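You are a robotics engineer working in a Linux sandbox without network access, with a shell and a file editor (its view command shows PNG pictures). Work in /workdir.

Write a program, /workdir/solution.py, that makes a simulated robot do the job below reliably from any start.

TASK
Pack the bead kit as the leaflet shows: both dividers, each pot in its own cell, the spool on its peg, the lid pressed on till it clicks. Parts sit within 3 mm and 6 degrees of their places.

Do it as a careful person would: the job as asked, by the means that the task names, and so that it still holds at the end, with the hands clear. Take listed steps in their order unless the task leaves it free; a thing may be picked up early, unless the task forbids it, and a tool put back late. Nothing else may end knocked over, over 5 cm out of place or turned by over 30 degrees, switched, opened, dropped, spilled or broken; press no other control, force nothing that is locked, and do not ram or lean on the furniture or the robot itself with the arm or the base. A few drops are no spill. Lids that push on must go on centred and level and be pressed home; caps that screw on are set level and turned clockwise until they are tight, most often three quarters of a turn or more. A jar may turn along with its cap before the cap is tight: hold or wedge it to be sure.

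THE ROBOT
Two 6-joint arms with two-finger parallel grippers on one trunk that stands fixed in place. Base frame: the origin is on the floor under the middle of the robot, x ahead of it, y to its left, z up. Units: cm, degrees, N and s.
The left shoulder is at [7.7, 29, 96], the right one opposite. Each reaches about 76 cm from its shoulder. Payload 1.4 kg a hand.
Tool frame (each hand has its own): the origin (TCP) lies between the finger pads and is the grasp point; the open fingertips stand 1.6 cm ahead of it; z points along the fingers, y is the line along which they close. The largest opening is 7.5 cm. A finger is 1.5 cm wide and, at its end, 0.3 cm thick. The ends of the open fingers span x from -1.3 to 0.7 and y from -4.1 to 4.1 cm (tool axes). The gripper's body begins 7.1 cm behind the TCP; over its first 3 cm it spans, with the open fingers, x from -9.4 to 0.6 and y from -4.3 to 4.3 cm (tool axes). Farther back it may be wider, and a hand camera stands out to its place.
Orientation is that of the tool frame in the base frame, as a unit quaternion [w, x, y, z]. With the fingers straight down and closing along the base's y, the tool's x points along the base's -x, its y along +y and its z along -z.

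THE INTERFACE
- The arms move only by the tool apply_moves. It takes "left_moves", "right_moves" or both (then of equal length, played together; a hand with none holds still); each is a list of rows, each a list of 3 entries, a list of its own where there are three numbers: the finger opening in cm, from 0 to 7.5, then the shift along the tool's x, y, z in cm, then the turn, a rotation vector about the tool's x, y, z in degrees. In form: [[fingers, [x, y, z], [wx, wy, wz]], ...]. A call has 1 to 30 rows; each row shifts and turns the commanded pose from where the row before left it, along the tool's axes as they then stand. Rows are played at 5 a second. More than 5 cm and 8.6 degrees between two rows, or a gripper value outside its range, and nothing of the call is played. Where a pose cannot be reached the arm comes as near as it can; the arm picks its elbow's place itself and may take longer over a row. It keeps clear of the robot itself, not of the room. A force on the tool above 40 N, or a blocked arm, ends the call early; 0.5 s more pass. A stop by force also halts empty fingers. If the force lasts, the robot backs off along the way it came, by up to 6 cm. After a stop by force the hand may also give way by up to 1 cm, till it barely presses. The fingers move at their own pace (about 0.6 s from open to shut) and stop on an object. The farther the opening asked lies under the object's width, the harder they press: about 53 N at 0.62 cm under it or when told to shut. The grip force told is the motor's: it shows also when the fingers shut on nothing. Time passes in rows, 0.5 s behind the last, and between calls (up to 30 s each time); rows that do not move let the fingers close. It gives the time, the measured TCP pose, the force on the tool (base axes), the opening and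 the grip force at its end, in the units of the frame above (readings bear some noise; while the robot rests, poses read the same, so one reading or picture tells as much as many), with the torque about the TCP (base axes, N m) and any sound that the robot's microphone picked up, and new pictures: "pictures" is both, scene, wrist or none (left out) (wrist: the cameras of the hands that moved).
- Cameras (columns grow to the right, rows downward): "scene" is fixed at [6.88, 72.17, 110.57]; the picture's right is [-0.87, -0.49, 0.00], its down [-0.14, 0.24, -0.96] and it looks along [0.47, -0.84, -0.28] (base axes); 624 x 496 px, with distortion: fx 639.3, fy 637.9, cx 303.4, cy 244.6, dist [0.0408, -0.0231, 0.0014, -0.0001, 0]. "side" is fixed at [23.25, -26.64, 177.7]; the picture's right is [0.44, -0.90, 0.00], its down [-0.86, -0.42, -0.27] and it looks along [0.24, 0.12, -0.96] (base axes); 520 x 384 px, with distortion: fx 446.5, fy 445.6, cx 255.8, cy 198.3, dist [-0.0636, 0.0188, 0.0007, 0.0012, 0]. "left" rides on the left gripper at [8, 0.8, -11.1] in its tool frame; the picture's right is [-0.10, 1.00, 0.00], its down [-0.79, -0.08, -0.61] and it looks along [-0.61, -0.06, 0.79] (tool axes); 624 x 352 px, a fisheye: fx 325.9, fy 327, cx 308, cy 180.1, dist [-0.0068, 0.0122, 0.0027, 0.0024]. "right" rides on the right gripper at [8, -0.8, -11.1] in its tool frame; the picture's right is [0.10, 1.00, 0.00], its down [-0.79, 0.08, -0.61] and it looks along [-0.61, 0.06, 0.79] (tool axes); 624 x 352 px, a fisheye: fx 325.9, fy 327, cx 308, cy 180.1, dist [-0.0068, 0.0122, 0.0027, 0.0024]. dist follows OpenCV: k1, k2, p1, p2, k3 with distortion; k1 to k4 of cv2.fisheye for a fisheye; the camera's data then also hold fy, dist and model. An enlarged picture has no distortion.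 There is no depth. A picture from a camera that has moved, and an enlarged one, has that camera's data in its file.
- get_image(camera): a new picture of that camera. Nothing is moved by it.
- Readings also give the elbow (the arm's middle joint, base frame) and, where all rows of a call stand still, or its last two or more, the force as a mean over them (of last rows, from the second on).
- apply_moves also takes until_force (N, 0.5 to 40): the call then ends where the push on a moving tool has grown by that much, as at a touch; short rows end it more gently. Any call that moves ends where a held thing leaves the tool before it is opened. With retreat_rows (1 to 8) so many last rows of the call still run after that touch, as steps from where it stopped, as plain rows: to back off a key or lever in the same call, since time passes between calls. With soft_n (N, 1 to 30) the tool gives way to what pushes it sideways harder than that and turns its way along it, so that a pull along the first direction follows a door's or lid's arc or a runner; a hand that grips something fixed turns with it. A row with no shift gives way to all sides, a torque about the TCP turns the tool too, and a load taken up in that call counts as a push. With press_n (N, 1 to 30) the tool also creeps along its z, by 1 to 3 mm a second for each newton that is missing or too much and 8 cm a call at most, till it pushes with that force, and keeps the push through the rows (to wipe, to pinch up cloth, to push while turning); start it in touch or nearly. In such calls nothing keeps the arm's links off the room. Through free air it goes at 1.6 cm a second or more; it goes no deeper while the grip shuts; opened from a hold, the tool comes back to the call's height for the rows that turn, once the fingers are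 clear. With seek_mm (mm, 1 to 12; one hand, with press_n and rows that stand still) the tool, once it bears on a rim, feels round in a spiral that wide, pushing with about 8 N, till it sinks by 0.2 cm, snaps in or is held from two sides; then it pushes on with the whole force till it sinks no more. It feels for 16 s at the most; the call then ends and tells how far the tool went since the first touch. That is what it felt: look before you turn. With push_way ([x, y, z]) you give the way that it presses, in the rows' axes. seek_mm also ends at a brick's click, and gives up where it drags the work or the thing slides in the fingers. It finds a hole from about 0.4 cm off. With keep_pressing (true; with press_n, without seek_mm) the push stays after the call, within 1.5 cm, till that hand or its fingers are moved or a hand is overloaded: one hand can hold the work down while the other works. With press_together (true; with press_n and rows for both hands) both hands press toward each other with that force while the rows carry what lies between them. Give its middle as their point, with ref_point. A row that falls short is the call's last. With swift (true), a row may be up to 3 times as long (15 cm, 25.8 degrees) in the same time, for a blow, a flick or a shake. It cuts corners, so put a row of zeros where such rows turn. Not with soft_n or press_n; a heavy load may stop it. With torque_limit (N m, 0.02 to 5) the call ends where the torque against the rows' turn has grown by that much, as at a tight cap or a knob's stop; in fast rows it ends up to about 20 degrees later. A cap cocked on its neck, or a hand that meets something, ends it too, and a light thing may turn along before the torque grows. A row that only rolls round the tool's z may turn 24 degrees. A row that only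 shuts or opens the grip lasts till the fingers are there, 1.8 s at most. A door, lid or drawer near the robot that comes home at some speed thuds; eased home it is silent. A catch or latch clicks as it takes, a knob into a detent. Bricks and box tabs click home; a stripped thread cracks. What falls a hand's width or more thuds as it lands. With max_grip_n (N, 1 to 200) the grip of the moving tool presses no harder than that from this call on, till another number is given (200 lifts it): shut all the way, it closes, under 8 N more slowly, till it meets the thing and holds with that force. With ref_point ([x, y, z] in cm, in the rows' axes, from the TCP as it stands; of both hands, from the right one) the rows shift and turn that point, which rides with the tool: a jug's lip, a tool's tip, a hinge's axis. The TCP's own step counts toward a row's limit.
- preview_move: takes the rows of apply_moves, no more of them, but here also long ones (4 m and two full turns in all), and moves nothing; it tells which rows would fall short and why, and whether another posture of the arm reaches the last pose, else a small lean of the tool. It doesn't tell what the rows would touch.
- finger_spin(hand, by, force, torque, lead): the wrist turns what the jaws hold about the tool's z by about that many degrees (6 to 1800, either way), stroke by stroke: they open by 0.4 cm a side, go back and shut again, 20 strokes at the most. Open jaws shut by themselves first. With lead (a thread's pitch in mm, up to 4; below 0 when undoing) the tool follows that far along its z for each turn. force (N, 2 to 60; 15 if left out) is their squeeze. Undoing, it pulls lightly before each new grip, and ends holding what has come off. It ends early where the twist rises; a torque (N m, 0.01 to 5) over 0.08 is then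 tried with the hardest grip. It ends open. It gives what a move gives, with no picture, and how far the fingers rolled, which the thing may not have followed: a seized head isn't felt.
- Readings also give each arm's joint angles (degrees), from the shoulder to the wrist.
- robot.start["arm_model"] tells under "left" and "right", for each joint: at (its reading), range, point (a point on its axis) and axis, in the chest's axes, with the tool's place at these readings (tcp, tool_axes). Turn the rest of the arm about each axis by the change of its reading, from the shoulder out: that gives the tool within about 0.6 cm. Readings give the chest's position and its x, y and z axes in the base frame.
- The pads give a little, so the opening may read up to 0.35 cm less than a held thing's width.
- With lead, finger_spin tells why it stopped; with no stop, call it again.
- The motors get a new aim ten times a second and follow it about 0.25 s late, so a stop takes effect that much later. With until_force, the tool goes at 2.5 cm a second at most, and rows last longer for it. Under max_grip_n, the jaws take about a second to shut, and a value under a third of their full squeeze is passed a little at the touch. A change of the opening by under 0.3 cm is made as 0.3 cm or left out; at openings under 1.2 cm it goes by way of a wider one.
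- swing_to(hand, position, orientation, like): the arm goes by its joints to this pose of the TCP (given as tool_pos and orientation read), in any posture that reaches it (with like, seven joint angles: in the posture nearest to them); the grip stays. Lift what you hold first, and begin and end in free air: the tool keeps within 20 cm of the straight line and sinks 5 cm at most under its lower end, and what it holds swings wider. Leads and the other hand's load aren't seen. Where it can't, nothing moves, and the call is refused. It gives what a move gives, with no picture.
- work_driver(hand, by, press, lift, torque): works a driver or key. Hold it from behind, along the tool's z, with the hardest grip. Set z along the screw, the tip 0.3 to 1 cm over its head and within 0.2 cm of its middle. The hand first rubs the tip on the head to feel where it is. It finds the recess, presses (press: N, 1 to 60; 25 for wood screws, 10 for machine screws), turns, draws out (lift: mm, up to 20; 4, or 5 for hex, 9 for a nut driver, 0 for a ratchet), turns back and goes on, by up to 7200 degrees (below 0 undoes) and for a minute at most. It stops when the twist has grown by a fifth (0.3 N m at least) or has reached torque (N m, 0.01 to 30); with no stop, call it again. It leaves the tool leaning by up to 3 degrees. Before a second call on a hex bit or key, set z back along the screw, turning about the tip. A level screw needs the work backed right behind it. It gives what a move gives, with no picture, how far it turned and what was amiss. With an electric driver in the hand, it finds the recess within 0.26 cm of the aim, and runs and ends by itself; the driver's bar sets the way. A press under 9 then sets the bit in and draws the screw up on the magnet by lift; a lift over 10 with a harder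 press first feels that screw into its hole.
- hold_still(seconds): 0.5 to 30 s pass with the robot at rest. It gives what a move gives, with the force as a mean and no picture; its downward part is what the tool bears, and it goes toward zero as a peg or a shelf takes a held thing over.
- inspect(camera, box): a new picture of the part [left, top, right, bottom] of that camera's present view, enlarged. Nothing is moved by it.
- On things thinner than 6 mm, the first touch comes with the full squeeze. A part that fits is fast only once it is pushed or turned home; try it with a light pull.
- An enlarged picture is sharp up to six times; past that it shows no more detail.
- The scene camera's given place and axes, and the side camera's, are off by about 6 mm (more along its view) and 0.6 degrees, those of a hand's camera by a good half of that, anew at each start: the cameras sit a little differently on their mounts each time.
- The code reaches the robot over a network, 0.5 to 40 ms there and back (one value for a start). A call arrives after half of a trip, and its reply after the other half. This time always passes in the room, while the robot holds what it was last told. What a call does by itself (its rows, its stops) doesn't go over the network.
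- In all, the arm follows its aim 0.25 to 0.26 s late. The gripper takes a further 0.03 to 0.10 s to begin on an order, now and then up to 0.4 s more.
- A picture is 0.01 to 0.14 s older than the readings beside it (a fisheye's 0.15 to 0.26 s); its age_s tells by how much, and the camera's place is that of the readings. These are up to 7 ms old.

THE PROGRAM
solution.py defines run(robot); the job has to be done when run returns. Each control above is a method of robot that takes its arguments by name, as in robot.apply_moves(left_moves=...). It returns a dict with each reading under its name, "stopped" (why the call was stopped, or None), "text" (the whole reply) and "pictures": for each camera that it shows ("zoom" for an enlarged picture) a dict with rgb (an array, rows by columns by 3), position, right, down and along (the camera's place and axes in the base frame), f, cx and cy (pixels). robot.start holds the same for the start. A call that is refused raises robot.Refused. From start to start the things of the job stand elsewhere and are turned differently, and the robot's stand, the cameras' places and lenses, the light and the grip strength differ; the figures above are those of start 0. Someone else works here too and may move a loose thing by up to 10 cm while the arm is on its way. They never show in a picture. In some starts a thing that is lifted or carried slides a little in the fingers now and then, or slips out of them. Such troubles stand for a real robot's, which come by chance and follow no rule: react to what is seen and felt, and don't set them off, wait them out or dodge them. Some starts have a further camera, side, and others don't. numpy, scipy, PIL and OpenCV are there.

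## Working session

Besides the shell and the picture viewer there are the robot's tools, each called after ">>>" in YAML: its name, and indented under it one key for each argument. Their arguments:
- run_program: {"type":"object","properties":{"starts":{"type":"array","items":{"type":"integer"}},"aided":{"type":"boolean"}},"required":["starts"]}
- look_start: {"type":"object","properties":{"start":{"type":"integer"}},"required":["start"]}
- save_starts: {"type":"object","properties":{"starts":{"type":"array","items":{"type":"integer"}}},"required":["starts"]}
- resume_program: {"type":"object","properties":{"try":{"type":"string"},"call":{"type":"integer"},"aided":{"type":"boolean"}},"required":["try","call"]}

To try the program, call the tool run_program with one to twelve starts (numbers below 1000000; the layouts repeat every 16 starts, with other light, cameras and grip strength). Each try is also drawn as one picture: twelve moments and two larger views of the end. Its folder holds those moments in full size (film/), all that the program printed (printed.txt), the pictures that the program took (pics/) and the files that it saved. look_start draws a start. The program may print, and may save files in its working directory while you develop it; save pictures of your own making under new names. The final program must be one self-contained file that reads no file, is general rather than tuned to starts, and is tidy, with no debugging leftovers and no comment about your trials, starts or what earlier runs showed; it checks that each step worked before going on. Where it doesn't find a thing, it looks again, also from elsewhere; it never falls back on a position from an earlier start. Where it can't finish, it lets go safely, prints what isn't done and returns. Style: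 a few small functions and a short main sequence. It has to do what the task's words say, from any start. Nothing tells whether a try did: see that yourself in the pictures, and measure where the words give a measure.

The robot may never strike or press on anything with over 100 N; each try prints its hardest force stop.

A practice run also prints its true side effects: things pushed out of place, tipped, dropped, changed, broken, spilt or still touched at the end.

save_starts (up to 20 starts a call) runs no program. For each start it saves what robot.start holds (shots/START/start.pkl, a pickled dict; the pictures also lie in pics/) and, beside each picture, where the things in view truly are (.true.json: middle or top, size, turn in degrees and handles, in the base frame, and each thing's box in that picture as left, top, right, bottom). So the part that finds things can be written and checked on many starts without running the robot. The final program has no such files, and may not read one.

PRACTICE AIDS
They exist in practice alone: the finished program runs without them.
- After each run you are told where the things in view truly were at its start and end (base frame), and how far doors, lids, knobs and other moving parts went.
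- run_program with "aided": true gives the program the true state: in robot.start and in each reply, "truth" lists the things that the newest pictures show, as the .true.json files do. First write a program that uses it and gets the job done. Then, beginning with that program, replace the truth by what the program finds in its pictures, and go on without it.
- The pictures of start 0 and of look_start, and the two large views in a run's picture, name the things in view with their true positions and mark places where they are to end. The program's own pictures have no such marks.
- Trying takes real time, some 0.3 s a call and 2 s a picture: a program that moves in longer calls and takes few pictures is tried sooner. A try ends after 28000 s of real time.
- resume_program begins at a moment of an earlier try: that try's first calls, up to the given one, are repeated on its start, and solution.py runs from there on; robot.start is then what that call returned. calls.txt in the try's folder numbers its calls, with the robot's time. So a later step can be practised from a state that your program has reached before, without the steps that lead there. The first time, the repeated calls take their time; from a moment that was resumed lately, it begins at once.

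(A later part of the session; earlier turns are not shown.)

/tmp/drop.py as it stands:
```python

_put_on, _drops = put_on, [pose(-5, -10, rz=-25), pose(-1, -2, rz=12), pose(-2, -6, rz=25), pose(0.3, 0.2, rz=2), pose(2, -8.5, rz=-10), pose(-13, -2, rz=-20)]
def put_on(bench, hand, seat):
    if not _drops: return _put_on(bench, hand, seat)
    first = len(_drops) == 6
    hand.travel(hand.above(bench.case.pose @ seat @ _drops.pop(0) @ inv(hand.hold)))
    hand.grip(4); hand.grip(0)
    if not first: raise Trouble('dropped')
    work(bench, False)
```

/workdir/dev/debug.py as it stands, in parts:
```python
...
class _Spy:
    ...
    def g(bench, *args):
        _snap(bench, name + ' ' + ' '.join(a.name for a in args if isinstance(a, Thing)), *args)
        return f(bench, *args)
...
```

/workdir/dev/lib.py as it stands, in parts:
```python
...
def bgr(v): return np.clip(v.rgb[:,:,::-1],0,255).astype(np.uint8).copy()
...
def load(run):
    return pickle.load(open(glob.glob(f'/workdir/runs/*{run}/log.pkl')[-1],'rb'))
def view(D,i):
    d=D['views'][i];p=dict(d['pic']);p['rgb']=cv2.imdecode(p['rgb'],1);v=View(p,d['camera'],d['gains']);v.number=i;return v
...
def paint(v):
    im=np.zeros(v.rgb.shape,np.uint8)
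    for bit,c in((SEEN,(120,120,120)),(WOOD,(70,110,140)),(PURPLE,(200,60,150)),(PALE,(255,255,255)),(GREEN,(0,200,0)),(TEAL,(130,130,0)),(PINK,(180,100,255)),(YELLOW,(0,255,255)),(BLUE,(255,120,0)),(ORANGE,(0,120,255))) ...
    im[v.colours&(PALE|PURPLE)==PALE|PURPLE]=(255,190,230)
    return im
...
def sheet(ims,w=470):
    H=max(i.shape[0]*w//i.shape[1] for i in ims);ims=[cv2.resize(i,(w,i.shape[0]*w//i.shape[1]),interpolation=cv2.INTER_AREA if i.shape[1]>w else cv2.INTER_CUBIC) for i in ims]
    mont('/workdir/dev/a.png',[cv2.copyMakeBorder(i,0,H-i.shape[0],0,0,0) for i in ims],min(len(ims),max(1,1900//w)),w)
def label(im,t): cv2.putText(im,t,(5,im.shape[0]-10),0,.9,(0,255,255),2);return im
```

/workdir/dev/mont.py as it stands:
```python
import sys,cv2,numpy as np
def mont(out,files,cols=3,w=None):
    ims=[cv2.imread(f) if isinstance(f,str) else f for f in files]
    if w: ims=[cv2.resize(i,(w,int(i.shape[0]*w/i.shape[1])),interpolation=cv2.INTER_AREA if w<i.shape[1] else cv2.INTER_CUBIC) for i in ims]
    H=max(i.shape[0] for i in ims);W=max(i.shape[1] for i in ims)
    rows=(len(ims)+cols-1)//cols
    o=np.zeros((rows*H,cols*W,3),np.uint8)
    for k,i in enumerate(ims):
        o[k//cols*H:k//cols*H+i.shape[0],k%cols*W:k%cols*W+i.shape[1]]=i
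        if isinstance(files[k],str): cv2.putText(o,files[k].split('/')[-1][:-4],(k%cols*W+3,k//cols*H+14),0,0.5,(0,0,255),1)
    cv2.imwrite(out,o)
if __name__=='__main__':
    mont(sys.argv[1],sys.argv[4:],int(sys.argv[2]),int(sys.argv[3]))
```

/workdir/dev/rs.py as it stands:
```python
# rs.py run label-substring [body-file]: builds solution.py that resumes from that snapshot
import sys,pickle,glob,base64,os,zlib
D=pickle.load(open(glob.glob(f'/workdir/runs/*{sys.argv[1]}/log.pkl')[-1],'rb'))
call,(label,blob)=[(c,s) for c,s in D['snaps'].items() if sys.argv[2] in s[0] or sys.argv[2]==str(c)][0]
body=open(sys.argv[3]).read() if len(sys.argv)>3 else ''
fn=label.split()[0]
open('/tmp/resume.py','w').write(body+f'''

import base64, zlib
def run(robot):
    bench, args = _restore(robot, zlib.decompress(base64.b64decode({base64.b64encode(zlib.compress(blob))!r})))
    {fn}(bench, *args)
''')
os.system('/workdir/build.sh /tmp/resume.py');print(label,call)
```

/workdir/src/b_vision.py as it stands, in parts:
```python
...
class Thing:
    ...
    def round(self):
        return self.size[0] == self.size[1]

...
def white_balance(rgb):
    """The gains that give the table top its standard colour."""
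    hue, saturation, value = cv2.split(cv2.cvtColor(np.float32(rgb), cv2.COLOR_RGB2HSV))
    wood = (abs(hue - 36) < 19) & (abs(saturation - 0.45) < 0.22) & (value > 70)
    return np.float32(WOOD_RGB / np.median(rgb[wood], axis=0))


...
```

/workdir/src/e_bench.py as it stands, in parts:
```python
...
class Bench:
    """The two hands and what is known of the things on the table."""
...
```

View /workdir/dev/a.png

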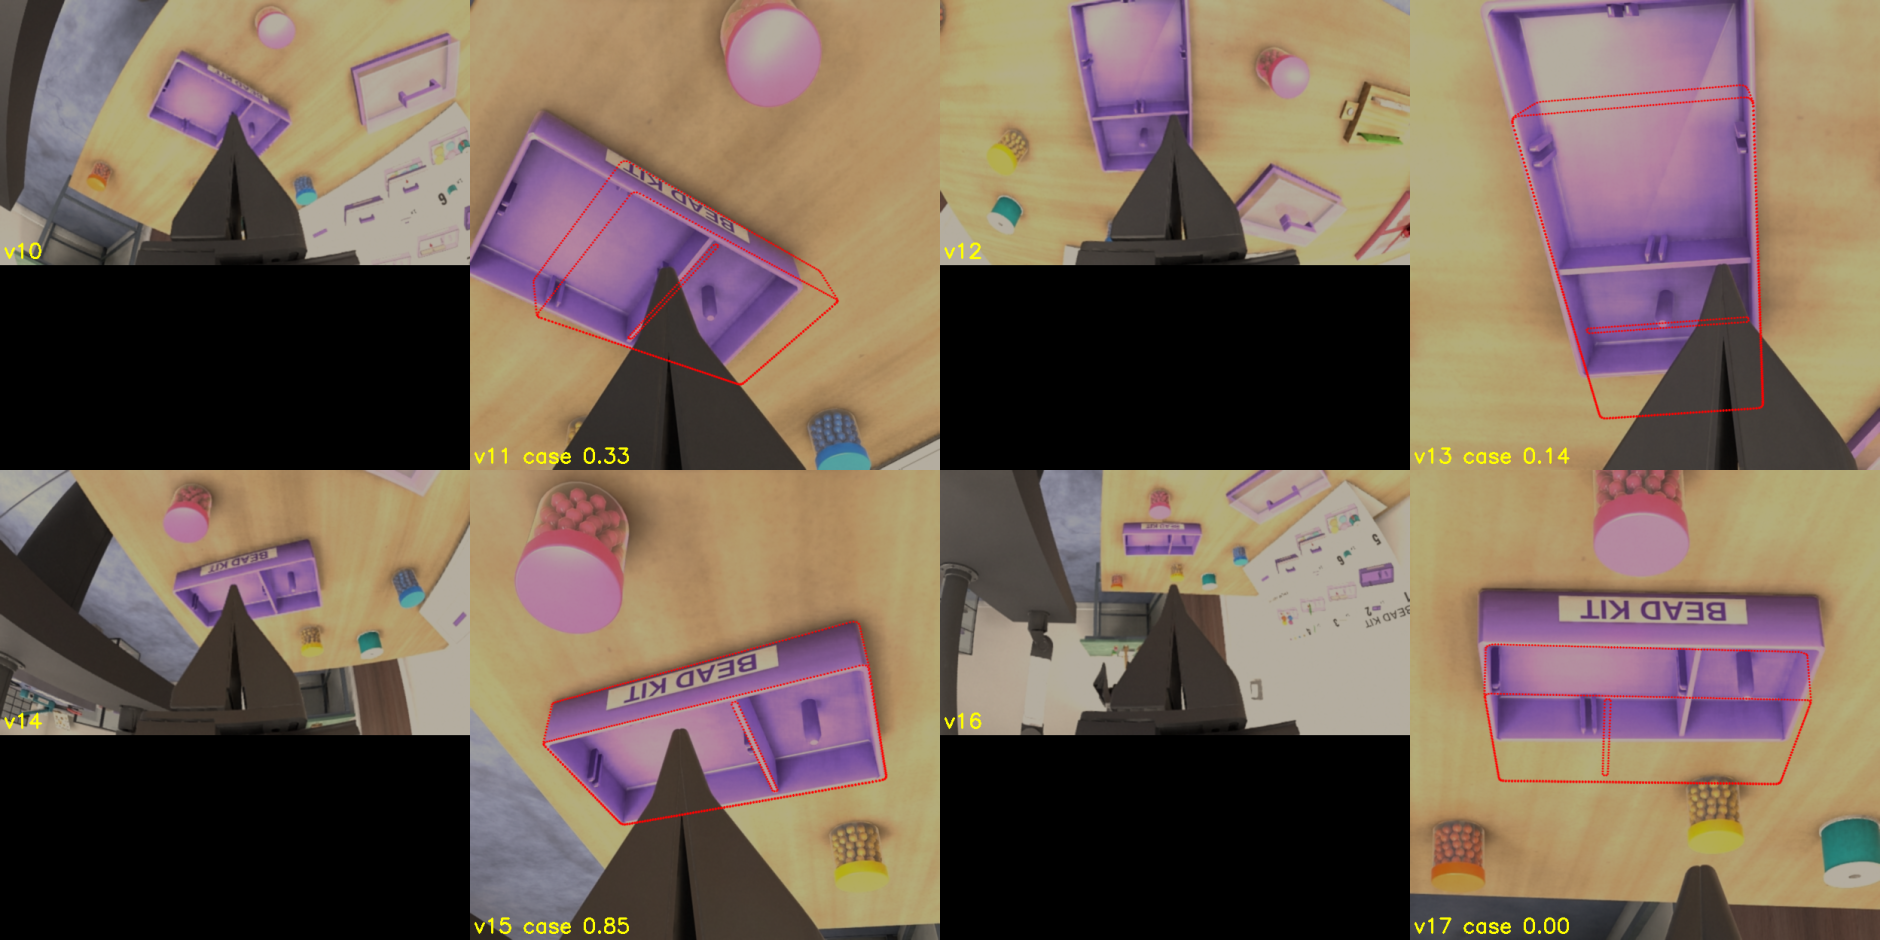

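```bash
cd /workdir/dev; cat > o1.py <<'EOF'
from lib import *
D=load('029_start1019');ims=[]
for i in (0,10,13,108,124,131,140,128):
    d=D['views'][i];raw=cv2.imdecode(d['pic']['rgb'],1);print(i,d['gains'],[(raw[...,c]>=253).mean().round(2) for c in range(3)])
    ims+= [label(raw[...,::-1].copy(),'v%d'%i),paint(view(D,i))]
sheet(ims,470)
for f in sorted(glob.glob('/workdir/runs/02[0129]_*/log.pkl')):
    D=pickle.load(open(f,'rb'));g={}
    for v in D['views'][10:]: g[D['calls'][v['call']-1][1]['camera']]=v['gains']
    print(f[14:27],g)
EOF
python3 o1.py | sed 's/array//g; s/, dtype=float32//g'
```

```text
0 [ 0.71  0.68  0.63] [np.float64(0.47), np.float64(0.17), np.float64(0.19)]
10 [ 0.71  0.68  0.63] [np.float64(0.49), np.float64(0.21), np.float64(0.21)]
13 [ 0.71  0.68  0.63] [np.float64(0.57), np.float64(0.1), np.float64(0.24)]
108 [ 0.71  0.63  0.59] [np.float64(0.48), np.float64(0.0), np.float64(0.04)]
124 [ 0.71  0.63  0.59] [np.float64(0.26), np.float64(0.0), np.float64(0.02)]
131 [ 0.71  0.63  0.59] [np.float64(0.34), np.float64(0.07), np.float64(0.23)]
140 [ 0.71  0.63  0.59] [np.float64(0.85), np.float64(0.22), np.float64(0.09)]
128 [ 1.07  1.06  0.99] [np.float64(0.0), np.float64(0.0), np.float64(0.0)]
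020_start22/l {'left': ([ 1.07,  1.05,  0.98]), 'right': ([ 1.13,  1.09,  0.99])}
020_start25/l {'left': ([ 0.99,  0.98,  0.95]), 'right': ([ 1.23,  1.23,  1.19])}
020_start26/l {'left': ([ 0.92,  0.94,  0.88]), 'right': ([ 0.95,  0.97,  0.91])}
020_start30/l {'left': ([ 0.97,  0.99,  1.01]), 'right': ([ 0.92,  0.96,  0.96])}
020_start31/l {'left': ([ 0.90,  0.90,  0.83]), 'right': ([ 1.07,  1.05,  0.95])}
020_start33/l {'left': ([ 1.19,  1.17,  1.15]), 'right': ([ 1.09,  1.10,  1.09])}
021_start22/l {'left': ([ 1.07,  1.06,  0.98]), 'right': ([ 1.13,  1.09,  0.99])}
021_start25/l {'left': ([ 0.99,  0.98,  0.95]), 'right': ([ 1.23,  1.23,  1.19])}
021_start26/l {'left': ([ 0.92,  0.94,  0.88]), 'right': ([ 0.95,  0.97,  0.91])}
021_start30/l {'left': ([ 0.97,  0.99,  1.01]), 'right': ([ 0.92,  0.96,  0.96])}
021_start31/l {'left': ([ 0.90,  0.90,  0.83]), 'right': ([ 1.07,  1.05,  0.95])}
021_start33/l {'left': ([ 1.19,  1.17,  1.15]), 'right': ([ 1.08,  1.10,  1.09])}
022_start34/l {'left': ([ 0.93,  0.94,  0.91]), 'right': ([ 1.00,  0.99,  0.93])}
022_start36/l {'left': ([ 1.08,  1.06,  1.08]), 'right': ([ 1.26,  1.23,  1.27])}
022_start37/l {'left': ([ 0.80,  0.82,  0.81]), 'right': ([ 0.92,  0.91,  0.89])}
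022_start42/l {'left': ([ 1.02,  1.06,  1.02]), 'right': ([ 0.94,  0.91,  0.87])}
022_start43/l {'left': ([ 0.79,  0.84,  0.84]), 'right': ([ 0.84,  0.85,  0.84])}
022_start45/l {'left': ([ 1.18,  1.11,  0.96]), 'right': ([ 1.12,  1.03,  0.88])}
022_start46/l {'left': ([ 0.98,  1.00,  0.97]), 'right': ([ 1.05,  1.05,  1.00])}
022_start47/l {'left': ([ 1.03,  1.00,  0.93]), 'right': ([ 0.82,  0.78,  0.73])}
022_start49/l {'left': ([ 1.08,  1.09,  1.04]), 'right': ([ 0.97,  0.96,  0.91])}
022_start54/l {'left': ([ 0.87,  0.85,  0.78]), 'right': ([ 0.94,  0.96,  0.91])}
029_start1008 {'left': ([ 0.93,  0.95,  0.91]), 'right': ([ 1.02,  1.03,  0.99])}
029_start1010 {'left': ([ 0.88,  0.84,  0.78]), 'right': ([ 1.01,  0.97,  0.91])}
029_start1011 {'left': ([ 1.08,  1.02,  0.90]), 'right': ([ 1.14,  1.08,  0.95])}
029_start1012 {'left': ([ 1.09,  0.94,  0.84]), 'right': ([ 0.90,  0.89,  0.86])}
029_start1013 {'left': ([ 0.90,  0.93,  0.85]), 'right': ([ 1.23,  1.21,  1.07])}
029_start1015 {'left': ([ 0.87,  0.85,  0.78]), 'right': ([ 1.20,  1.19,  1.11])}
029_start1016 {'left': ([ 1.01,  1.00,  0.95]), 'right': ([ 0.88,  0.86,  0.81])}
029_start1017 {'left': ([ 1.10,  1.12,  1.12]), 'right': ([ 1.26,  1.18,  1.12])}
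029_start1019 {'left': ([ 0.71,  0.63,  0.59]), 'right': ([ 1.07,  1.06,  0.99])}
029_start1020 {'left': ([ 1.03,  1.03,  0.95]), 'right': ([ 1.02,  1.07,  1.03])}
029_start1021 {'left': ([ 0.95,  0.96,  0.95]), 'right': ([ 0.97,  0.99,  0.99])}
029_start1023 {'left': ([ 0.98,  1.01,  1.01]), 'right': ([ 1.06,  1.04,  1.03])}
```

View /workdir/dev/a.png

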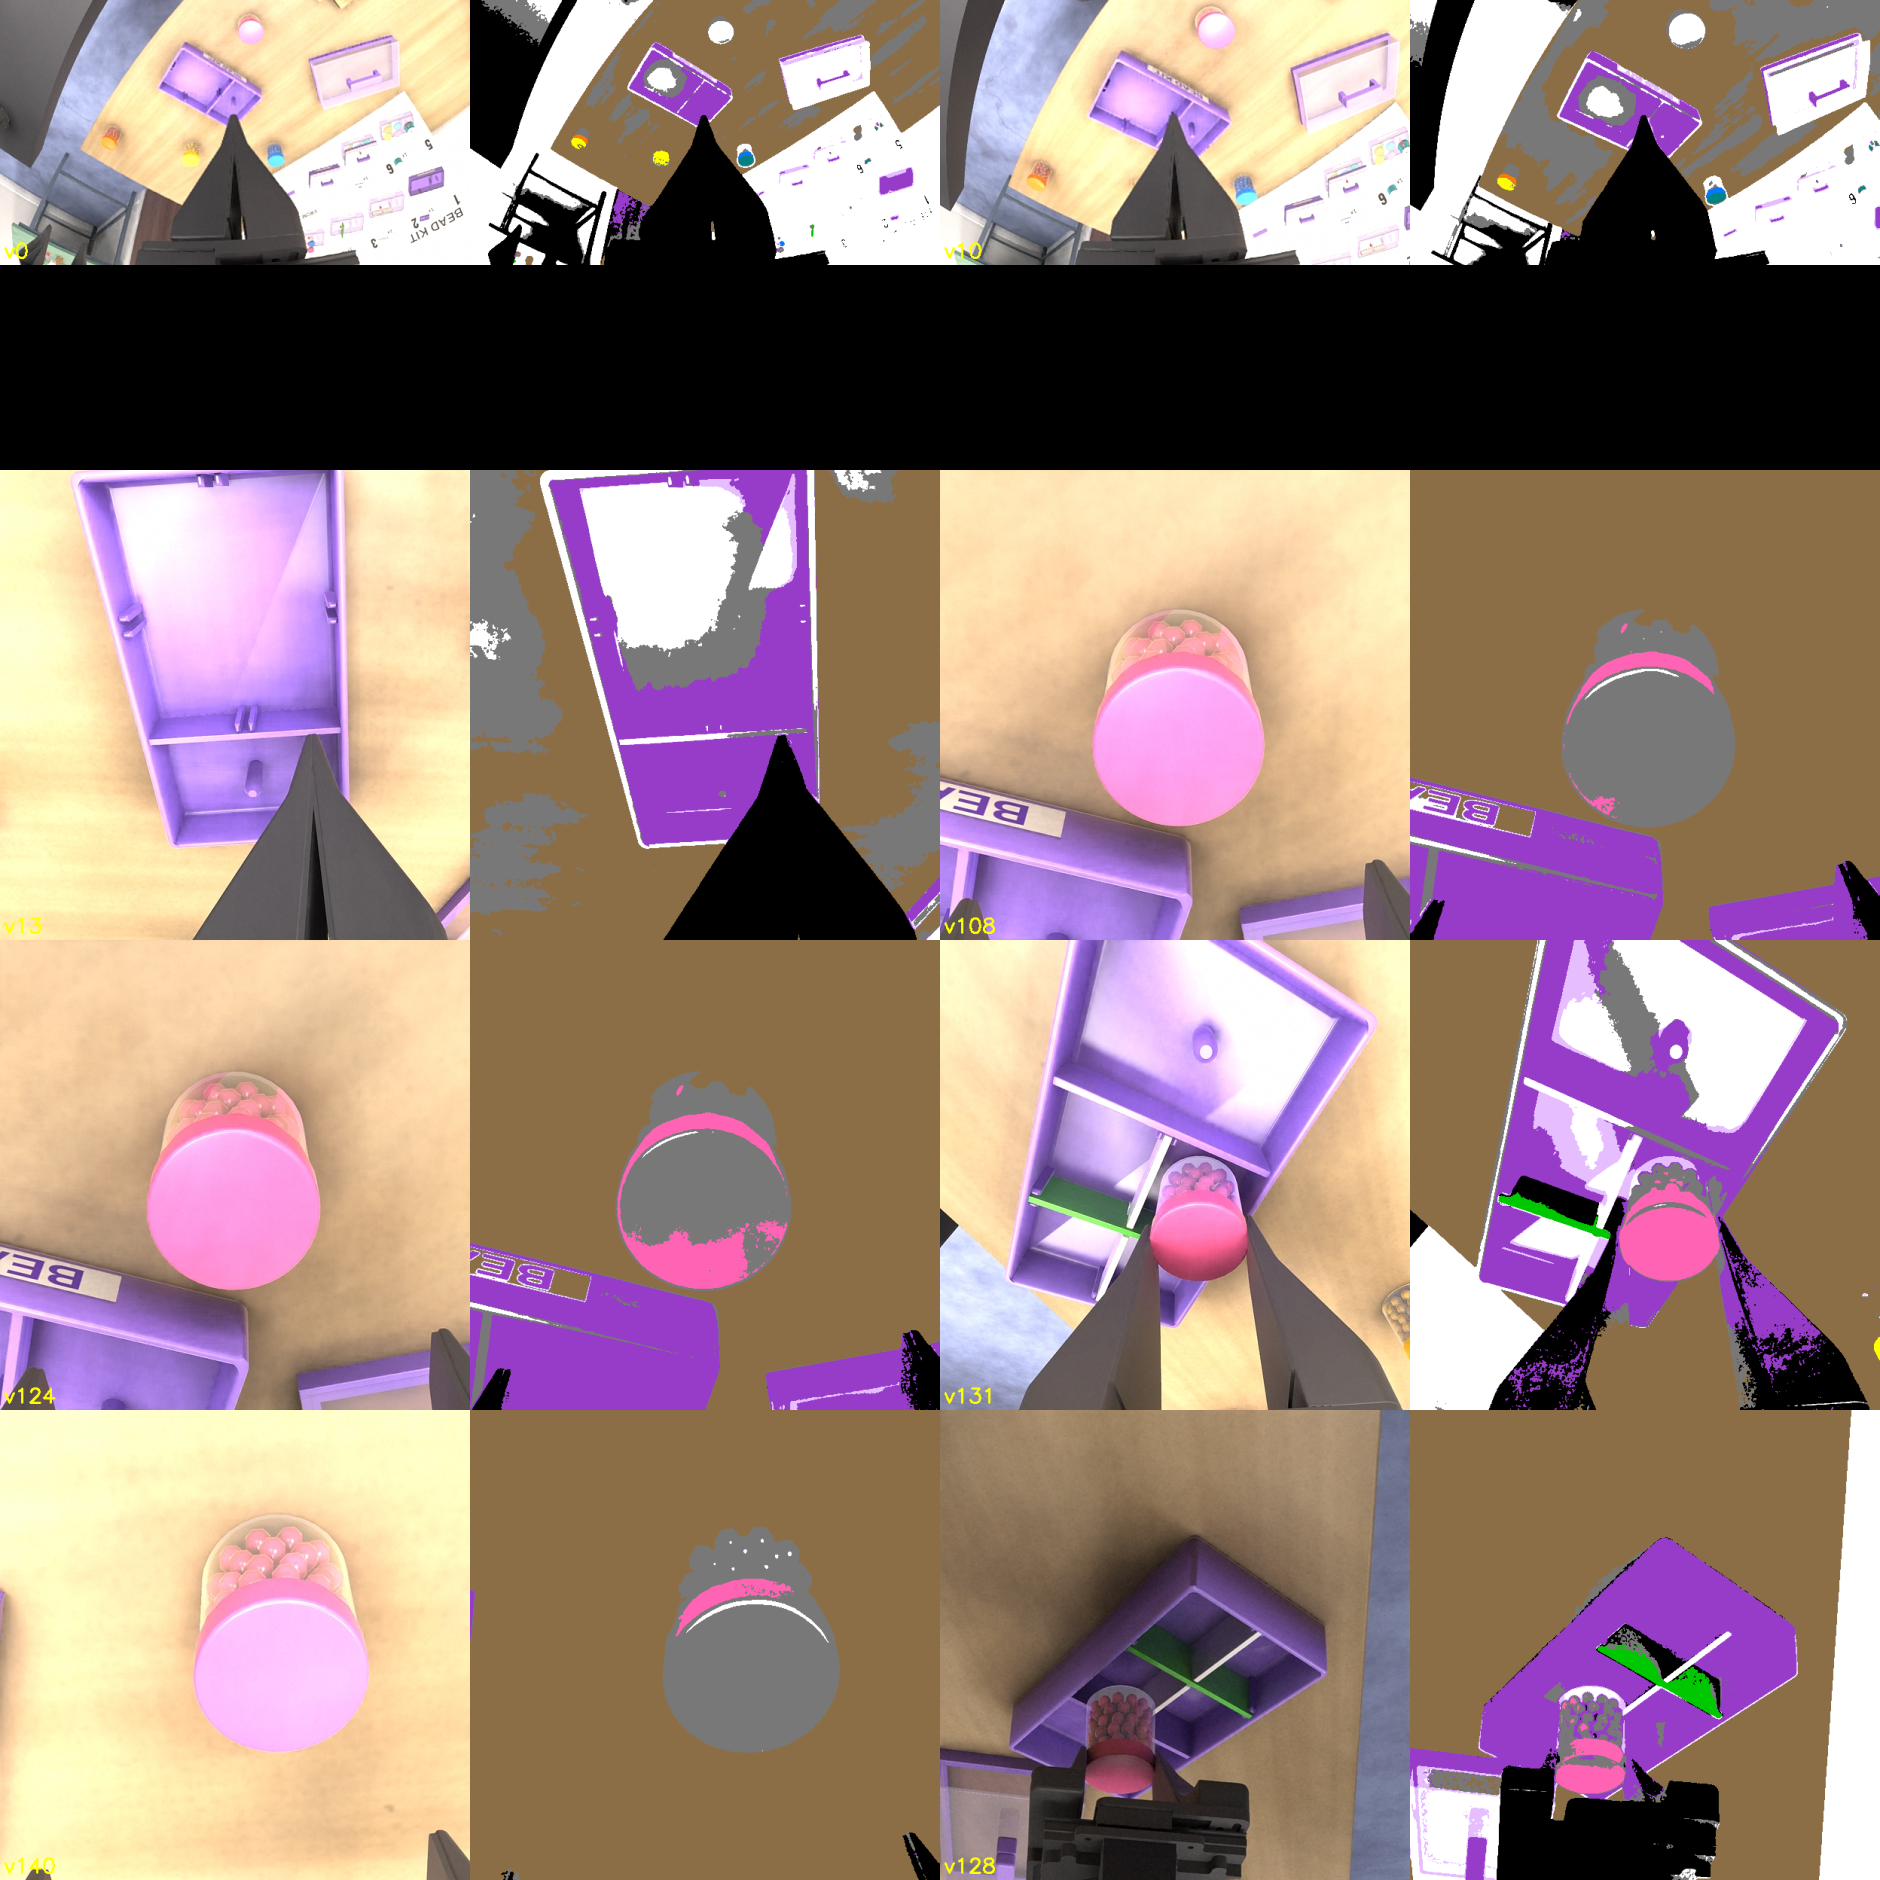

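```bash
cd /workdir; for f in runs/0{19,20,21,22,29}_*/out.txt runs/01[0-5]_*/out.txt; do grep -B12 -m3 "TROUBLE.*left the tool" $f | grep -E "plan |TROUBLE" | sed -E 's/ +/ /g' | cut -c1-70 | tail -2 | tr '\n' '|' | sed "s#^#$f #" | grep . ; done; ls shots | wc -l; df -h /workdir | tail -1; cat runs/029*/out.txt | grep -E "gripped" | awk '{print $5}' | sort | uniq -c | sort -k2 -n | tr '\n' ' '
```

```text
runs/021_start33/out.txt  371 c195 v64 plan case 1.32 ('right', array([ 37.63, 1.11, -135.29]),| 389 c205 v65 TROUBLE stopped in row 5 (right hand): the held thing le|
runs/022_start43/out.txt  325 c175 v65 plan case 1.21 ('right', array([ 38.74, -1.00, -138.28])| 344 c184 v66 TROUBLE stopped in row 3 (right hand): the held thing le|
runs/022_start46/out.txt  836 c500 v155 plan lid 12.30 ('left', array([ 45.50, -16.00, 0.00]), | 862 c511 v156 TROUBLE stopped in row 4 (left hand): the held thing le|
runs/022_start47/out.txt  854 c505 v161 plan lid 1.24 ('right', array([ 44.01, 1.83, 59.15]), '| 884 c518 v162 TROUBLE stopped in row 5 (right hand): the held thing l|
runs/029_start1012/out.txt  323 c164 v61 plan short divider 1.58 ('left', array([ 34.91, -1.41, -| 343 c175 v62 TROUBLE stopped in row 11 (left hand): the held thing le|
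16
/dev/vda        252G   13G   69G  16% /
     32 0.00       1 0.18       4 0.19       6 0.20       1 0.21      13 0.22      10 0.23       6 0.24       3 0.25       1 0.26       1 0.42       1 0.55       1 1.29       1 1.30       2 1.31       4 1.32       4 1.33       1 1.34       1 3.53       1 3.55       8 3.56      17 3.57      14 3.58       3 3.59      12 3.60       2 3.61       1 4.33       1 4.36       1 4.37       2 4.39       1 4.40       2 4.41       2 4.42       1 4.43       2 4.45       1 6.33       3 6.34       3 6.35 
```

>>> save_starts:
  starts: [2000,2001,2002,2003,2004,2005,2006,2007,2008,2009,2010,2011,2012,2013,2014,2015,2016,2017,2018,2019]

```text
shots/2000: start.pkl, pics/000_scene.true.json, pics/000_right.true.json, pics/000_left.true.json, pics/000_side.true.json
shots/2001: start.pkl, pics/000_scene.true.json, pics/000_right.true.json, pics/000_left.true.json, pics/000_side.true.json
shots/2002: start.pkl, pics/000_scene.true.json, pics/000_right.true.json, pics/000_left.true.json, pics/000_side.true.json
shots/2003: start.pkl, pics/000_scene.true.json, pics/000_right.true.json, pics/000_left.true.json, pics/000_side.true.json
shots/2004: start.pkl, pics/000_scene.true.json, pics/000_right.true.json, pics/000_left.true.json, pics/000_side.true.json
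shots/2005: start.pkl, pics/000_scene.true.json, pics/000_right.true.json, pics/000_left.true.json, pics/000_side.true.json
shots/2006: start.pkl, pics/000_scene.true.json, pics/000_right.true.json, pics/000_left.true.json, pics/000_side.true.json
shots/2007: start.pkl, pics/000_scene.true.json, pics/000_right.true.json, pics/000_left.true.json, pics/000_side.true.json
shots/2008: start.pkl, pics/000_scene.true.json, pics/000_right.true.json, pics/000_left.true.json, pics/000_side.true.json
shots/2009: start.pkl, pics/000_scene.true.json, pics/000_right.true.json, pics/000_left.true.json, pics/000_side.true.json
shots/2010: start.pkl, pics/000_scene.true.json, pics/000_right.true.json, pics/000_left.true.json, pics/000_side.true.json
shots/2011: start.pkl, pics/000_scene.true.json, pics/000_right.true.json, pics/000_left.true.json, pics/000_side.true.json
shots/2012: start.pkl, pics/000_scene.true.json, pics/000_right.true.json, pics/000_left.true.json, pics/000_side.true.json
shots/2013: start.pkl, pics/000_scene.true.json, pics/000_right.true.json, pics/000_left.true.json, pics/000_side.true.json
shots/2014: start.pkl, pics/000_scene.true.json, pics/000_right.true.json, pics/000_left.true.json, pics/000_side.true.json
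shots/2015: start.pkl, pics/000_scene.true.json, pics/000_right.true.json, pics/000_left.true.json, pics/000_side.true.json
shots/2016: start.pkl, pics/000_scene.true.json, pics/000_right.true.json, pics/000_left.true.json, pics/000_side.true.json
shots/2017: start.pkl, pics/000_scene.true.json, pics/000_right.true.json, pics/000_left.true.json, pics/000_side.true.json
shots/2018: start.pkl, pics/000_scene.true.json, pics/000_right.true.json, pics/000_left.true.json, pics/000_side.true.json
shots/2019: start.pkl, pics/000_scene.true.json, pics/000_right.true.json, pics/000_left.true.json, pics/000_side.true.json
```

>>> save_starts:
  starts: [2020,2021,2022,2023,2024,2025,2026,2027,2028,2029,2030,2031,2032,2033,2034,2035,2036,2037,2038,2039]

```text
shots/2020: start.pkl, pics/000_scene.true.json, pics/000_right.true.json, pics/000_left.true.json, pics/000_side.true.json
shots/2021: start.pkl, pics/000_scene.true.json, pics/000_right.true.json, pics/000_left.true.json, pics/000_side.true.json
shots/2022: start.pkl, pics/000_scene.true.json, pics/000_right.true.json, pics/000_left.true.json, pics/000_side.true.json
shots/2023: start.pkl, pics/000_scene.true.json, pics/000_right.true.json, pics/000_left.true.json, pics/000_side.true.json
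shots/2024: start.pkl, pics/000_scene.true.json, pics/000_right.true.json, pics/000_left.true.json, pics/000_side.true.json
shots/2025: start.pkl, pics/000_scene.true.json, pics/000_right.true.json, pics/000_left.true.json, pics/000_side.true.json
shots/2026: start.pkl, pics/000_scene.true.json, pics/000_right.true.json, pics/000_left.true.json, pics/000_side.true.json
shots/2027: start.pkl, pics/000_scene.true.json, pics/000_right.true.json, pics/000_left.true.json, pics/000_side.true.json
shots/2028: start.pkl, pics/000_scene.true.json, pics/000_right.true.json, pics/000_left.true.json, pics/000_side.true.json
shots/2029: start.pkl, pics/000_scene.true.json, pics/000_right.true.json, pics/000_left.true.json, pics/000_side.true.json
shots/2030: start.pkl, pics/000_scene.true.json, pics/000_right.true.json, pics/000_left.true.json, pics/000_side.true.json
shots/2031: start.pkl, pics/000_scene.true.json, pics/000_right.true.json, pics/000_left.true.json, pics/000_side.true.json
shots/2032: start.pkl, pics/000_scene.true.json, pics/000_right.true.json, pics/000_left.true.json, pics/000_side.true.json
shots/2033: start.pkl, pics/000_scene.true.json, pics/000_right.true.json, pics/000_left.true.json, pics/000_side.true.json
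shots/2034: start.pkl, pics/000_scene.true.json, pics/000_right.true.json, pics/000_left.true.json, pics/000_side.true.json
shots/2035: start.pkl, pics/000_scene.true.json, pics/000_right.true.json, pics/000_left.true.json, pics/000_side.true.json
shots/2036: start.pkl, pics/000_scene.true.json, pics/000_right.true.json, pics/000_left.true.json, pics/000_side.true.json
shots/2037: start.pkl, pics/000_scene.true.json, pics/000_right.true.json, pics/000_left.true.json, pics/000_side.true.json
shots/2038: start.pkl, pics/000_scene.true.json, pics/000_right.true.json, pics/000_left.true.json, pics/000_side.true.json
shots/2039: start.pkl, pics/000_scene.true.json, pics/000_right.true.json, pics/000_left.true.json, pics/000_side.true.json
```

>>> save_starts:
  starts: [2040,2041,2042,2043,2044,2045,2046,2047,2048,2049,2050,2051,2052,2053,2054,2055,2056,2057,2058,2059]

```text
shots/2040: start.pkl, pics/000_scene.true.json, pics/000_right.true.json, pics/000_left.true.json, pics/000_side.true.json
shots/2041: start.pkl, pics/000_scene.true.json, pics/000_right.true.json, pics/000_left.true.json, pics/000_side.true.json
shots/2042: start.pkl, pics/000_scene.true.json, pics/000_right.true.json, pics/000_left.true.json, pics/000_side.true.json
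shots/2043: start.pkl, pics/000_scene.true.json, pics/000_right.true.json, pics/000_left.true.json, pics/000_side.true.json
shots/2044: start.pkl, pics/000_scene.true.json, pics/000_right.true.json, pics/000_left.true.json, pics/000_side.true.json
shots/2045: start.pkl, pics/000_scene.true.json, pics/000_right.true.json, pics/000_left.true.json, pics/000_side.true.json
shots/2046: start.pkl, pics/000_scene.true.json, pics/000_right.true.json, pics/000_left.true.json, pics/000_side.true.json
shots/2047: start.pkl, pics/000_scene.true.json, pics/000_right.true.json, pics/000_left.true.json, pics/000_side.true.json
shots/2048: start.pkl, pics/000_scene.true.json, pics/000_right.true.json, pics/000_left.true.json, pics/000_side.true.json
shots/2049: start.pkl, pics/000_scene.true.json, pics/000_right.true.json, pics/000_left.true.json, pics/000_side.true.json
shots/2050: start.pkl, pics/000_scene.true.json, pics/000_right.true.json, pics/000_left.true.json, pics/000_side.true.json
shots/2051: start.pkl, pics/000_scene.true.json, pics/000_right.true.json, pics/000_left.true.json, pics/000_side.true.json
shots/2052: start.pkl, pics/000_scene.true.json, pics/000_right.true.json, pics/000_left.true.json, pics/000_side.true.json
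shots/2053: start.pkl, pics/000_scene.true.json, pics/000_right.true.json, pics/000_left.true.json, pics/000_side.true.json
shots/2054: start.pkl, pics/000_scene.true.json, pics/000_right.true.json, pics/000_left.true.json, pics/000_side.true.json
shots/2055: start.pkl, pics/000_scene.true.json, pics/000_right.true.json, pics/000_left.true.json, pics/000_side.true.json
shots/2056: start.pkl, pics/000_scene.true.json, pics/000_right.true.json, pics/000_left.true.json, pics/000_side.true.json
shots/2057: start.pkl, pics/000_scene.true.json, pics/000_right.true.json, pics/000_left.true.json, pics/000_side.true.json
shots/2058: start.pkl, pics/000_scene.true.json, pics/000_right.true.json, pics/000_left.true.json, pics/000_side.true.json
shots/2059: start.pkl, pics/000_scene.true.json, pics/000_right.true.json, pics/000_left.true.json, pics/000_side.true.json
```

>>> save_starts:
  starts: [2060,2061,2062,2063,2064,2065,2066,2067,2068,2069,2070,2071,2072,2073,2074,2075,2076,2077,2078,2079]

```text
shots/2060: start.pkl, pics/000_scene.true.json, pics/000_right.true.json, pics/000_left.true.json, pics/000_side.true.json
shots/2061: start.pkl, pics/000_scene.true.json, pics/000_right.true.json, pics/000_left.true.json, pics/000_side.true.json
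shots/2062: start.pkl, pics/000_scene.true.json, pics/000_right.true.json, pics/000_left.true.json, pics/000_side.true.json
shots/2063: start.pkl, pics/000_scene.true.json, pics/000_right.true.json, pics/000_left.true.json, pics/000_side.true.json
shots/2064: start.pkl, pics/000_scene.true.json, pics/000_right.true.json, pics/000_left.true.json, pics/000_side.true.json
shots/2065: start.pkl, pics/000_scene.true.json, pics/000_right.true.json, pics/000_left.true.json, pics/000_side.true.json
shots/2066: start.pkl, pics/000_scene.true.json, pics/000_right.true.json, pics/000_left.true.json, pics/000_side.true.json
shots/2067: start.pkl, pics/000_scene.true.json, pics/000_right.true.json, pics/000_left.true.json, pics/000_side.true.json
shots/2068: start.pkl, pics/000_scene.true.json, pics/000_right.true.json, pics/000_left.true.json, pics/000_side.true.json
shots/2069: start.pkl, pics/000_scene.true.json, pics/000_right.true.json, pics/000_left.true.json, pics/000_side.true.json
shots/2070: start.pkl, pics/000_scene.true.json, pics/000_right.true.json, pics/000_left.true.json, pics/000_side.true.json
shots/2071: start.pkl, pics/000_scene.true.json, pics/000_right.true.json, pics/000_left.true.json, pics/000_side.true.json
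shots/2072: start.pkl, pics/000_scene.true.json, pics/000_right.true.json, pics/000_left.true.json, pics/000_side.true.json
shots/2073: start.pkl, pics/000_scene.true.json, pics/000_right.true.json, pics/000_left.true.json, pics/000_side.true.json
shots/2074: start.pkl, pics/000_scene.true.json, pics/000_right.true.json, pics/000_left.true.json, pics/000_side.true.json
shots/2075: start.pkl, pics/000_scene.true.json, pics/000_right.true.json, pics/000_left.true.json, pics/000_side.true.json
shots/2076: start.pkl, pics/000_scene.true.json, pics/000_right.true.json, pics/000_left.true.json, pics/000_side.true.json
shots/2077: start.pkl, pics/000_scene.true.json, pics/000_right.true.json, pics/000_left.true.json, pics/000_side.true.json
shots/2078: start.pkl, pics/000_scene.true.json, pics/000_right.true.json, pics/000_left.true.json, pics/000_side.true.json
shots/2079: start.pkl, pics/000_scene.true.json, pics/000_right.true.json, pics/000_left.true.json, pics/000_side.true.json
```

```bash
cd /workdir/dev; cat > o2.py <<'EOF'
from lib import *
L=[]
for d in sorted(glob.glob('/workdir/shots/*')):
    s=pickle.load(open(d+'/start.pkl','rb'))
    for side in ('left','right'):
        rgb=s['pictures'][side]['rgb'];g=white_balance(rgb);L.append((g[1],os.path.basename(d),side,g,(rgb.max(2)>=253).mean()))
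L.sort(key=lambda x:x[0]);print(len(L))
for l in L[:14]+L[-8:]: print(l[1],l[2],l[3],'%.2f'%l[4])
r=np.array([l[3]/l[3][1] for l in L]);print(r.min(0),r.max(0))
sheet([label(pickle.load(open(f'/workdir/shots/{l[1]}/start.pkl','rb'))['pictures'][l[2]]['rgb'][...,::-1].copy(),l[1]+l[2]) for l in L[:12]+L[-4:]],470)
EOF
python3 o2.py
```

```text
192
2006 right [ 0.79  0.80  0.72] 0.03
2021 left [ 0.82  0.80  0.72] 0.10
2010 left [ 0.85  0.82  0.75] 0.13
2037 left [ 0.81  0.82  0.78] 0.08
2070 left [ 0.86  0.83  0.77] 0.05
2072 right [ 0.81  0.83  0.77] 0.02
6 right [ 0.85  0.84  0.81] 0.03
2 right [ 0.82  0.85  0.81] 0.06
9 left [ 0.88  0.85  0.77] 0.06
2005 right [ 0.87  0.86  0.78] 0.01
2006 left [ 0.85  0.87  0.80] 0.05
2011 left [ 0.87  0.87  0.80] 0.08
2053 right [ 0.90  0.87  0.77] 0.00
2053 left [ 0.89  0.87  0.79] 0.01
2061 right [ 1.26  1.19  1.07] 0.00
2041 left [ 1.21  1.21  1.13] 0.00
13 right [ 1.22  1.23  1.19] 0.00
2022 left [ 1.28  1.24  1.14] 0.00
2018 left [ 1.29  1.25  1.11] 0.00
2071 right [ 1.28  1.25  1.17] 0.00
2077 right [ 1.26  1.25  1.18] 0.00
2079 left [ 1.23  1.26  1.30] 0.00
[ 0.92  1.00  0.86] [ 1.10  1.00  1.03]
```

View /workdir/dev/a.png

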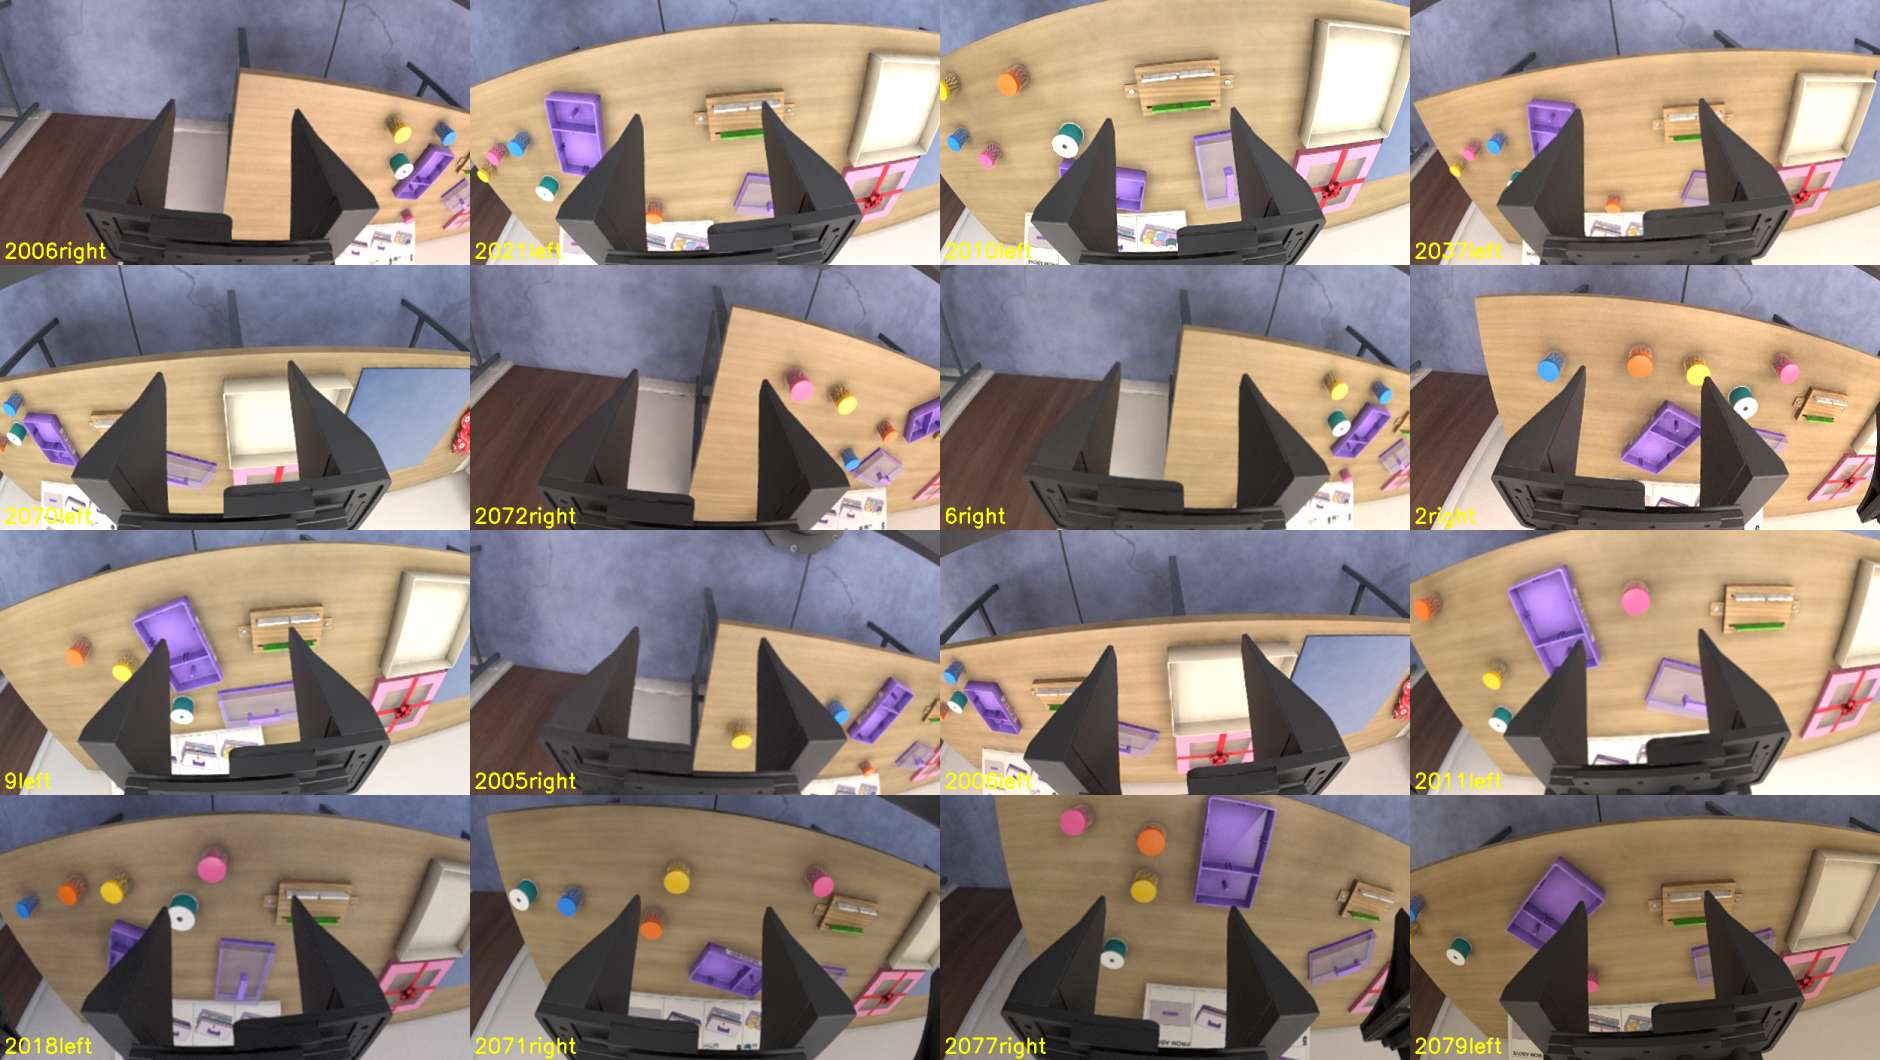

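```bash
cd /workdir/dev; ls ../runs/029_start1019/pics | head -5; ls ../runs/029_start1019/film; cat > o3.py <<'EOF'
from lib import *
ims=[]
for d in sorted(glob.glob('/workdir/runs/029*')):
    o=[]
    for side in ('left','right'):
        f=sorted(glob.glob(d+f'/pics/*_{side}.png'))[0];im=cv2.imread(f);o.append((os.path.basename(f),white_balance(im[...,::-1])))
        if '1019' in d: ims.append(im)
    print(d[-4:],o)
ims+=[cv2.imread(f) for f in sorted(glob.glob('/workdir/runs/029_start1019/pics/*_scene.png'))[:1]+sorted(glob.glob('/workdir/runs/029_start1019/pics/*_left.png'))[1:2]]
sheet(ims,470)
EOF
python3 o3.py | sed 's/array//g; s/, dtype=float32//g'
```

```text
000_left.json
000_left.png
000_right.json
000_right.png
000_scene.json
00_0s.png
01_50s.png
02_110s.png
03_246s.png
04_389s.png
05_608s.png
06_843s.png
07_1049s.png
08_1300s.png
09_1777s.png
10_2200s.png
11_2601s.png
1008 [('000_left.png', ([ 0.92,  0.94,  0.88])), ('000_right.png', ([ 0.98,  0.99,  0.95]))]
1010 [('000_left.png', ([ 0.92,  0.87,  0.80])), ('000_right.png', ([ 1.03,  0.99,  0.92]))]
1011 [('000_left.png', ([ 1.10,  1.03,  0.89])), ('000_right.png', ([ 1.01,  0.95,  0.83]))]
1012 [('000_left.png', ([ 1.08,  0.94,  0.85])), ('000_right.png', ([ 0.86,  0.85,  0.81]))]
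1013 [('000_left.png', ([ 1.04,  1.07,  0.98])), ('000_right.png', ([ 1.03,  1.01,  0.89]))]
1015 [('000_left.png', ([ 0.90,  0.88,  0.81])), ('000_right.png', ([ 1.20,  1.19,  1.09]))]
1016 [('000_left.png', ([ 0.92,  0.91,  0.85])), ('000_right.png', ([ 0.80,  0.79,  0.73]))]
1017 [('000_left.png', ([ 1.10,  1.12,  1.11])), ('000_right.png', ([ 1.14,  1.06,  1.00]))]
1019 [('000_left.png', ([ 0.71,  0.68,  0.63])), ('000_right.png', ([ 1.07,  1.06,  0.98]))]
1020 [('000_left.png', ([ 0.97,  0.97,  0.90])), ('000_right.png', ([ 1.01,  1.06,  1.02]))]
1021 [('000_left.png', ([ 0.95,  0.95,  0.92])), ('000_right.png', ([ 0.82,  0.84,  0.82]))]
1023 [('000_left.png', ([ 1.03,  1.06,  1.06])), ('000_right.png', ([ 0.96,  0.95,  0.94]))]
```

View /workdir/dev/a.png

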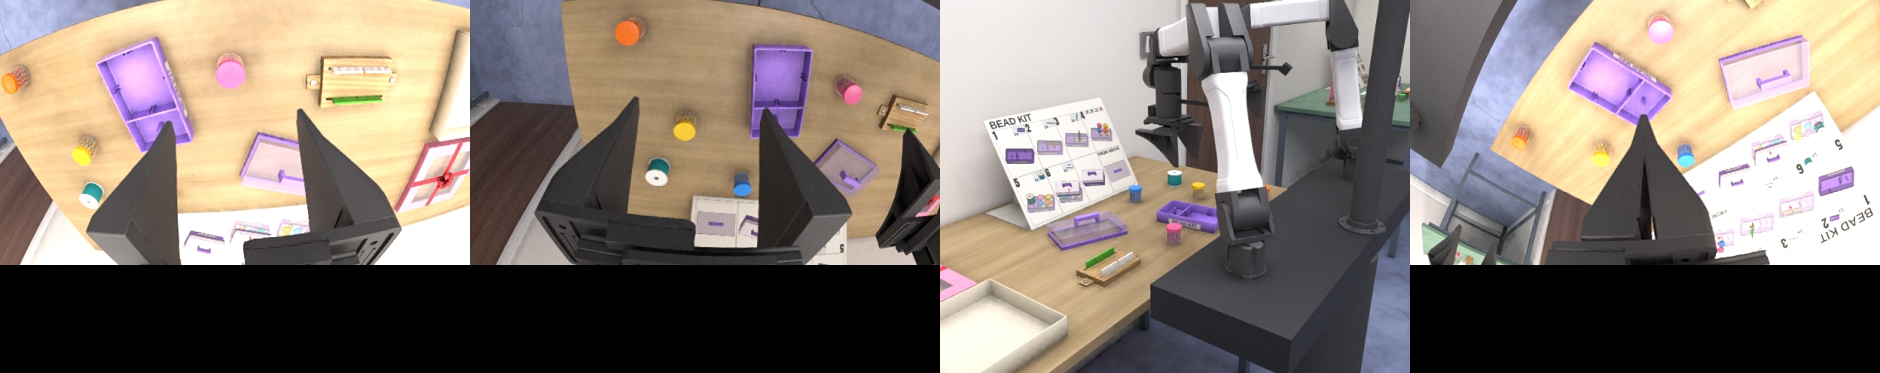

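```bash
cd /workdir/dev; cat > o4.py <<'EOF'
from lib import *
D=load('029_start1012')
for c in (173,174): print(D['calls'][c][2]['left_tool_pos'],D['calls'][c][2]['text'][:200])
r=type('R',(),{})();r.start=pickle.load(open('/workdir/shots/4/start.pkl','rb'));B=Bench(r)
print(B.hands[0].limits,B.hands[1].limits, B.hands[1].axes, B.hands[1].pivots, B.hands[1].rest[:3,3])
sheet([bgr(view(D,i)) for i in (63,64,71,72)],470)
EOF
python3 o4.py; cat drop.sh
```

```text
[40.94, 35.16, 86.28] time: 339.9
left_tool_pos: [40.94, 35.16, 86.28]
left_orientation: [-0.049, 0.705, -0.703, -0.075]
left_contact_force: [-2.9, 0.2, -2.7]
left_moment: [0.01, -0.01, -0.02]
left_gripper_width: 0.19
left
[38.76, 18.0, 87.02] time: 343.4
left_tool_pos: [38.76, 18.0, 87.02]
left_orientation: [0.071, -0.236, 0.969, 0.022]
left_contact_force: [0.6, 0.1, -0.4]
left_moment: [-0.02, -0.01, 0.02]
left_gripper_width: 0.0
left_grip
[[-147.50  -87.50    2.50  -87.50    2.50 -117.50]
 [ 172.50  117.50  174.50   87.50  177.50  117.50]] [[-147.50  -87.50    2.50  -87.50    2.50 -117.50]
 [ 172.50  117.50  174.50   87.50  177.50  117.50]] [[ 0.00  0.00  1.00]
 [ 0.34  0.94  0.00]
 [ 0.34  0.94  0.00]
 [ 0.34  0.94  0.00]
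 [-0.94  0.34  0.01]
 [-0.01 -0.01 -1.00]] [[  5.99 -30.01  91.91]
 [  7.87 -30.68  96.00]
 [ 10.75 -31.72 122.22]
 [ 34.38 -40.20 119.79]
 [ 38.04 -41.52 112.36]
 [ 34.29 -40.20 108.86]] [ 29.75 -40.29  95.81]
#!/bin/sh
sed "s/DX/$1/; s/DYAW/$3/; s/DY/$2/" /tmp/drop.tpl > /tmp/drop.py; python3 /workdir/dev/rs.py 022_start49 put_on /tmp/drop.py
```

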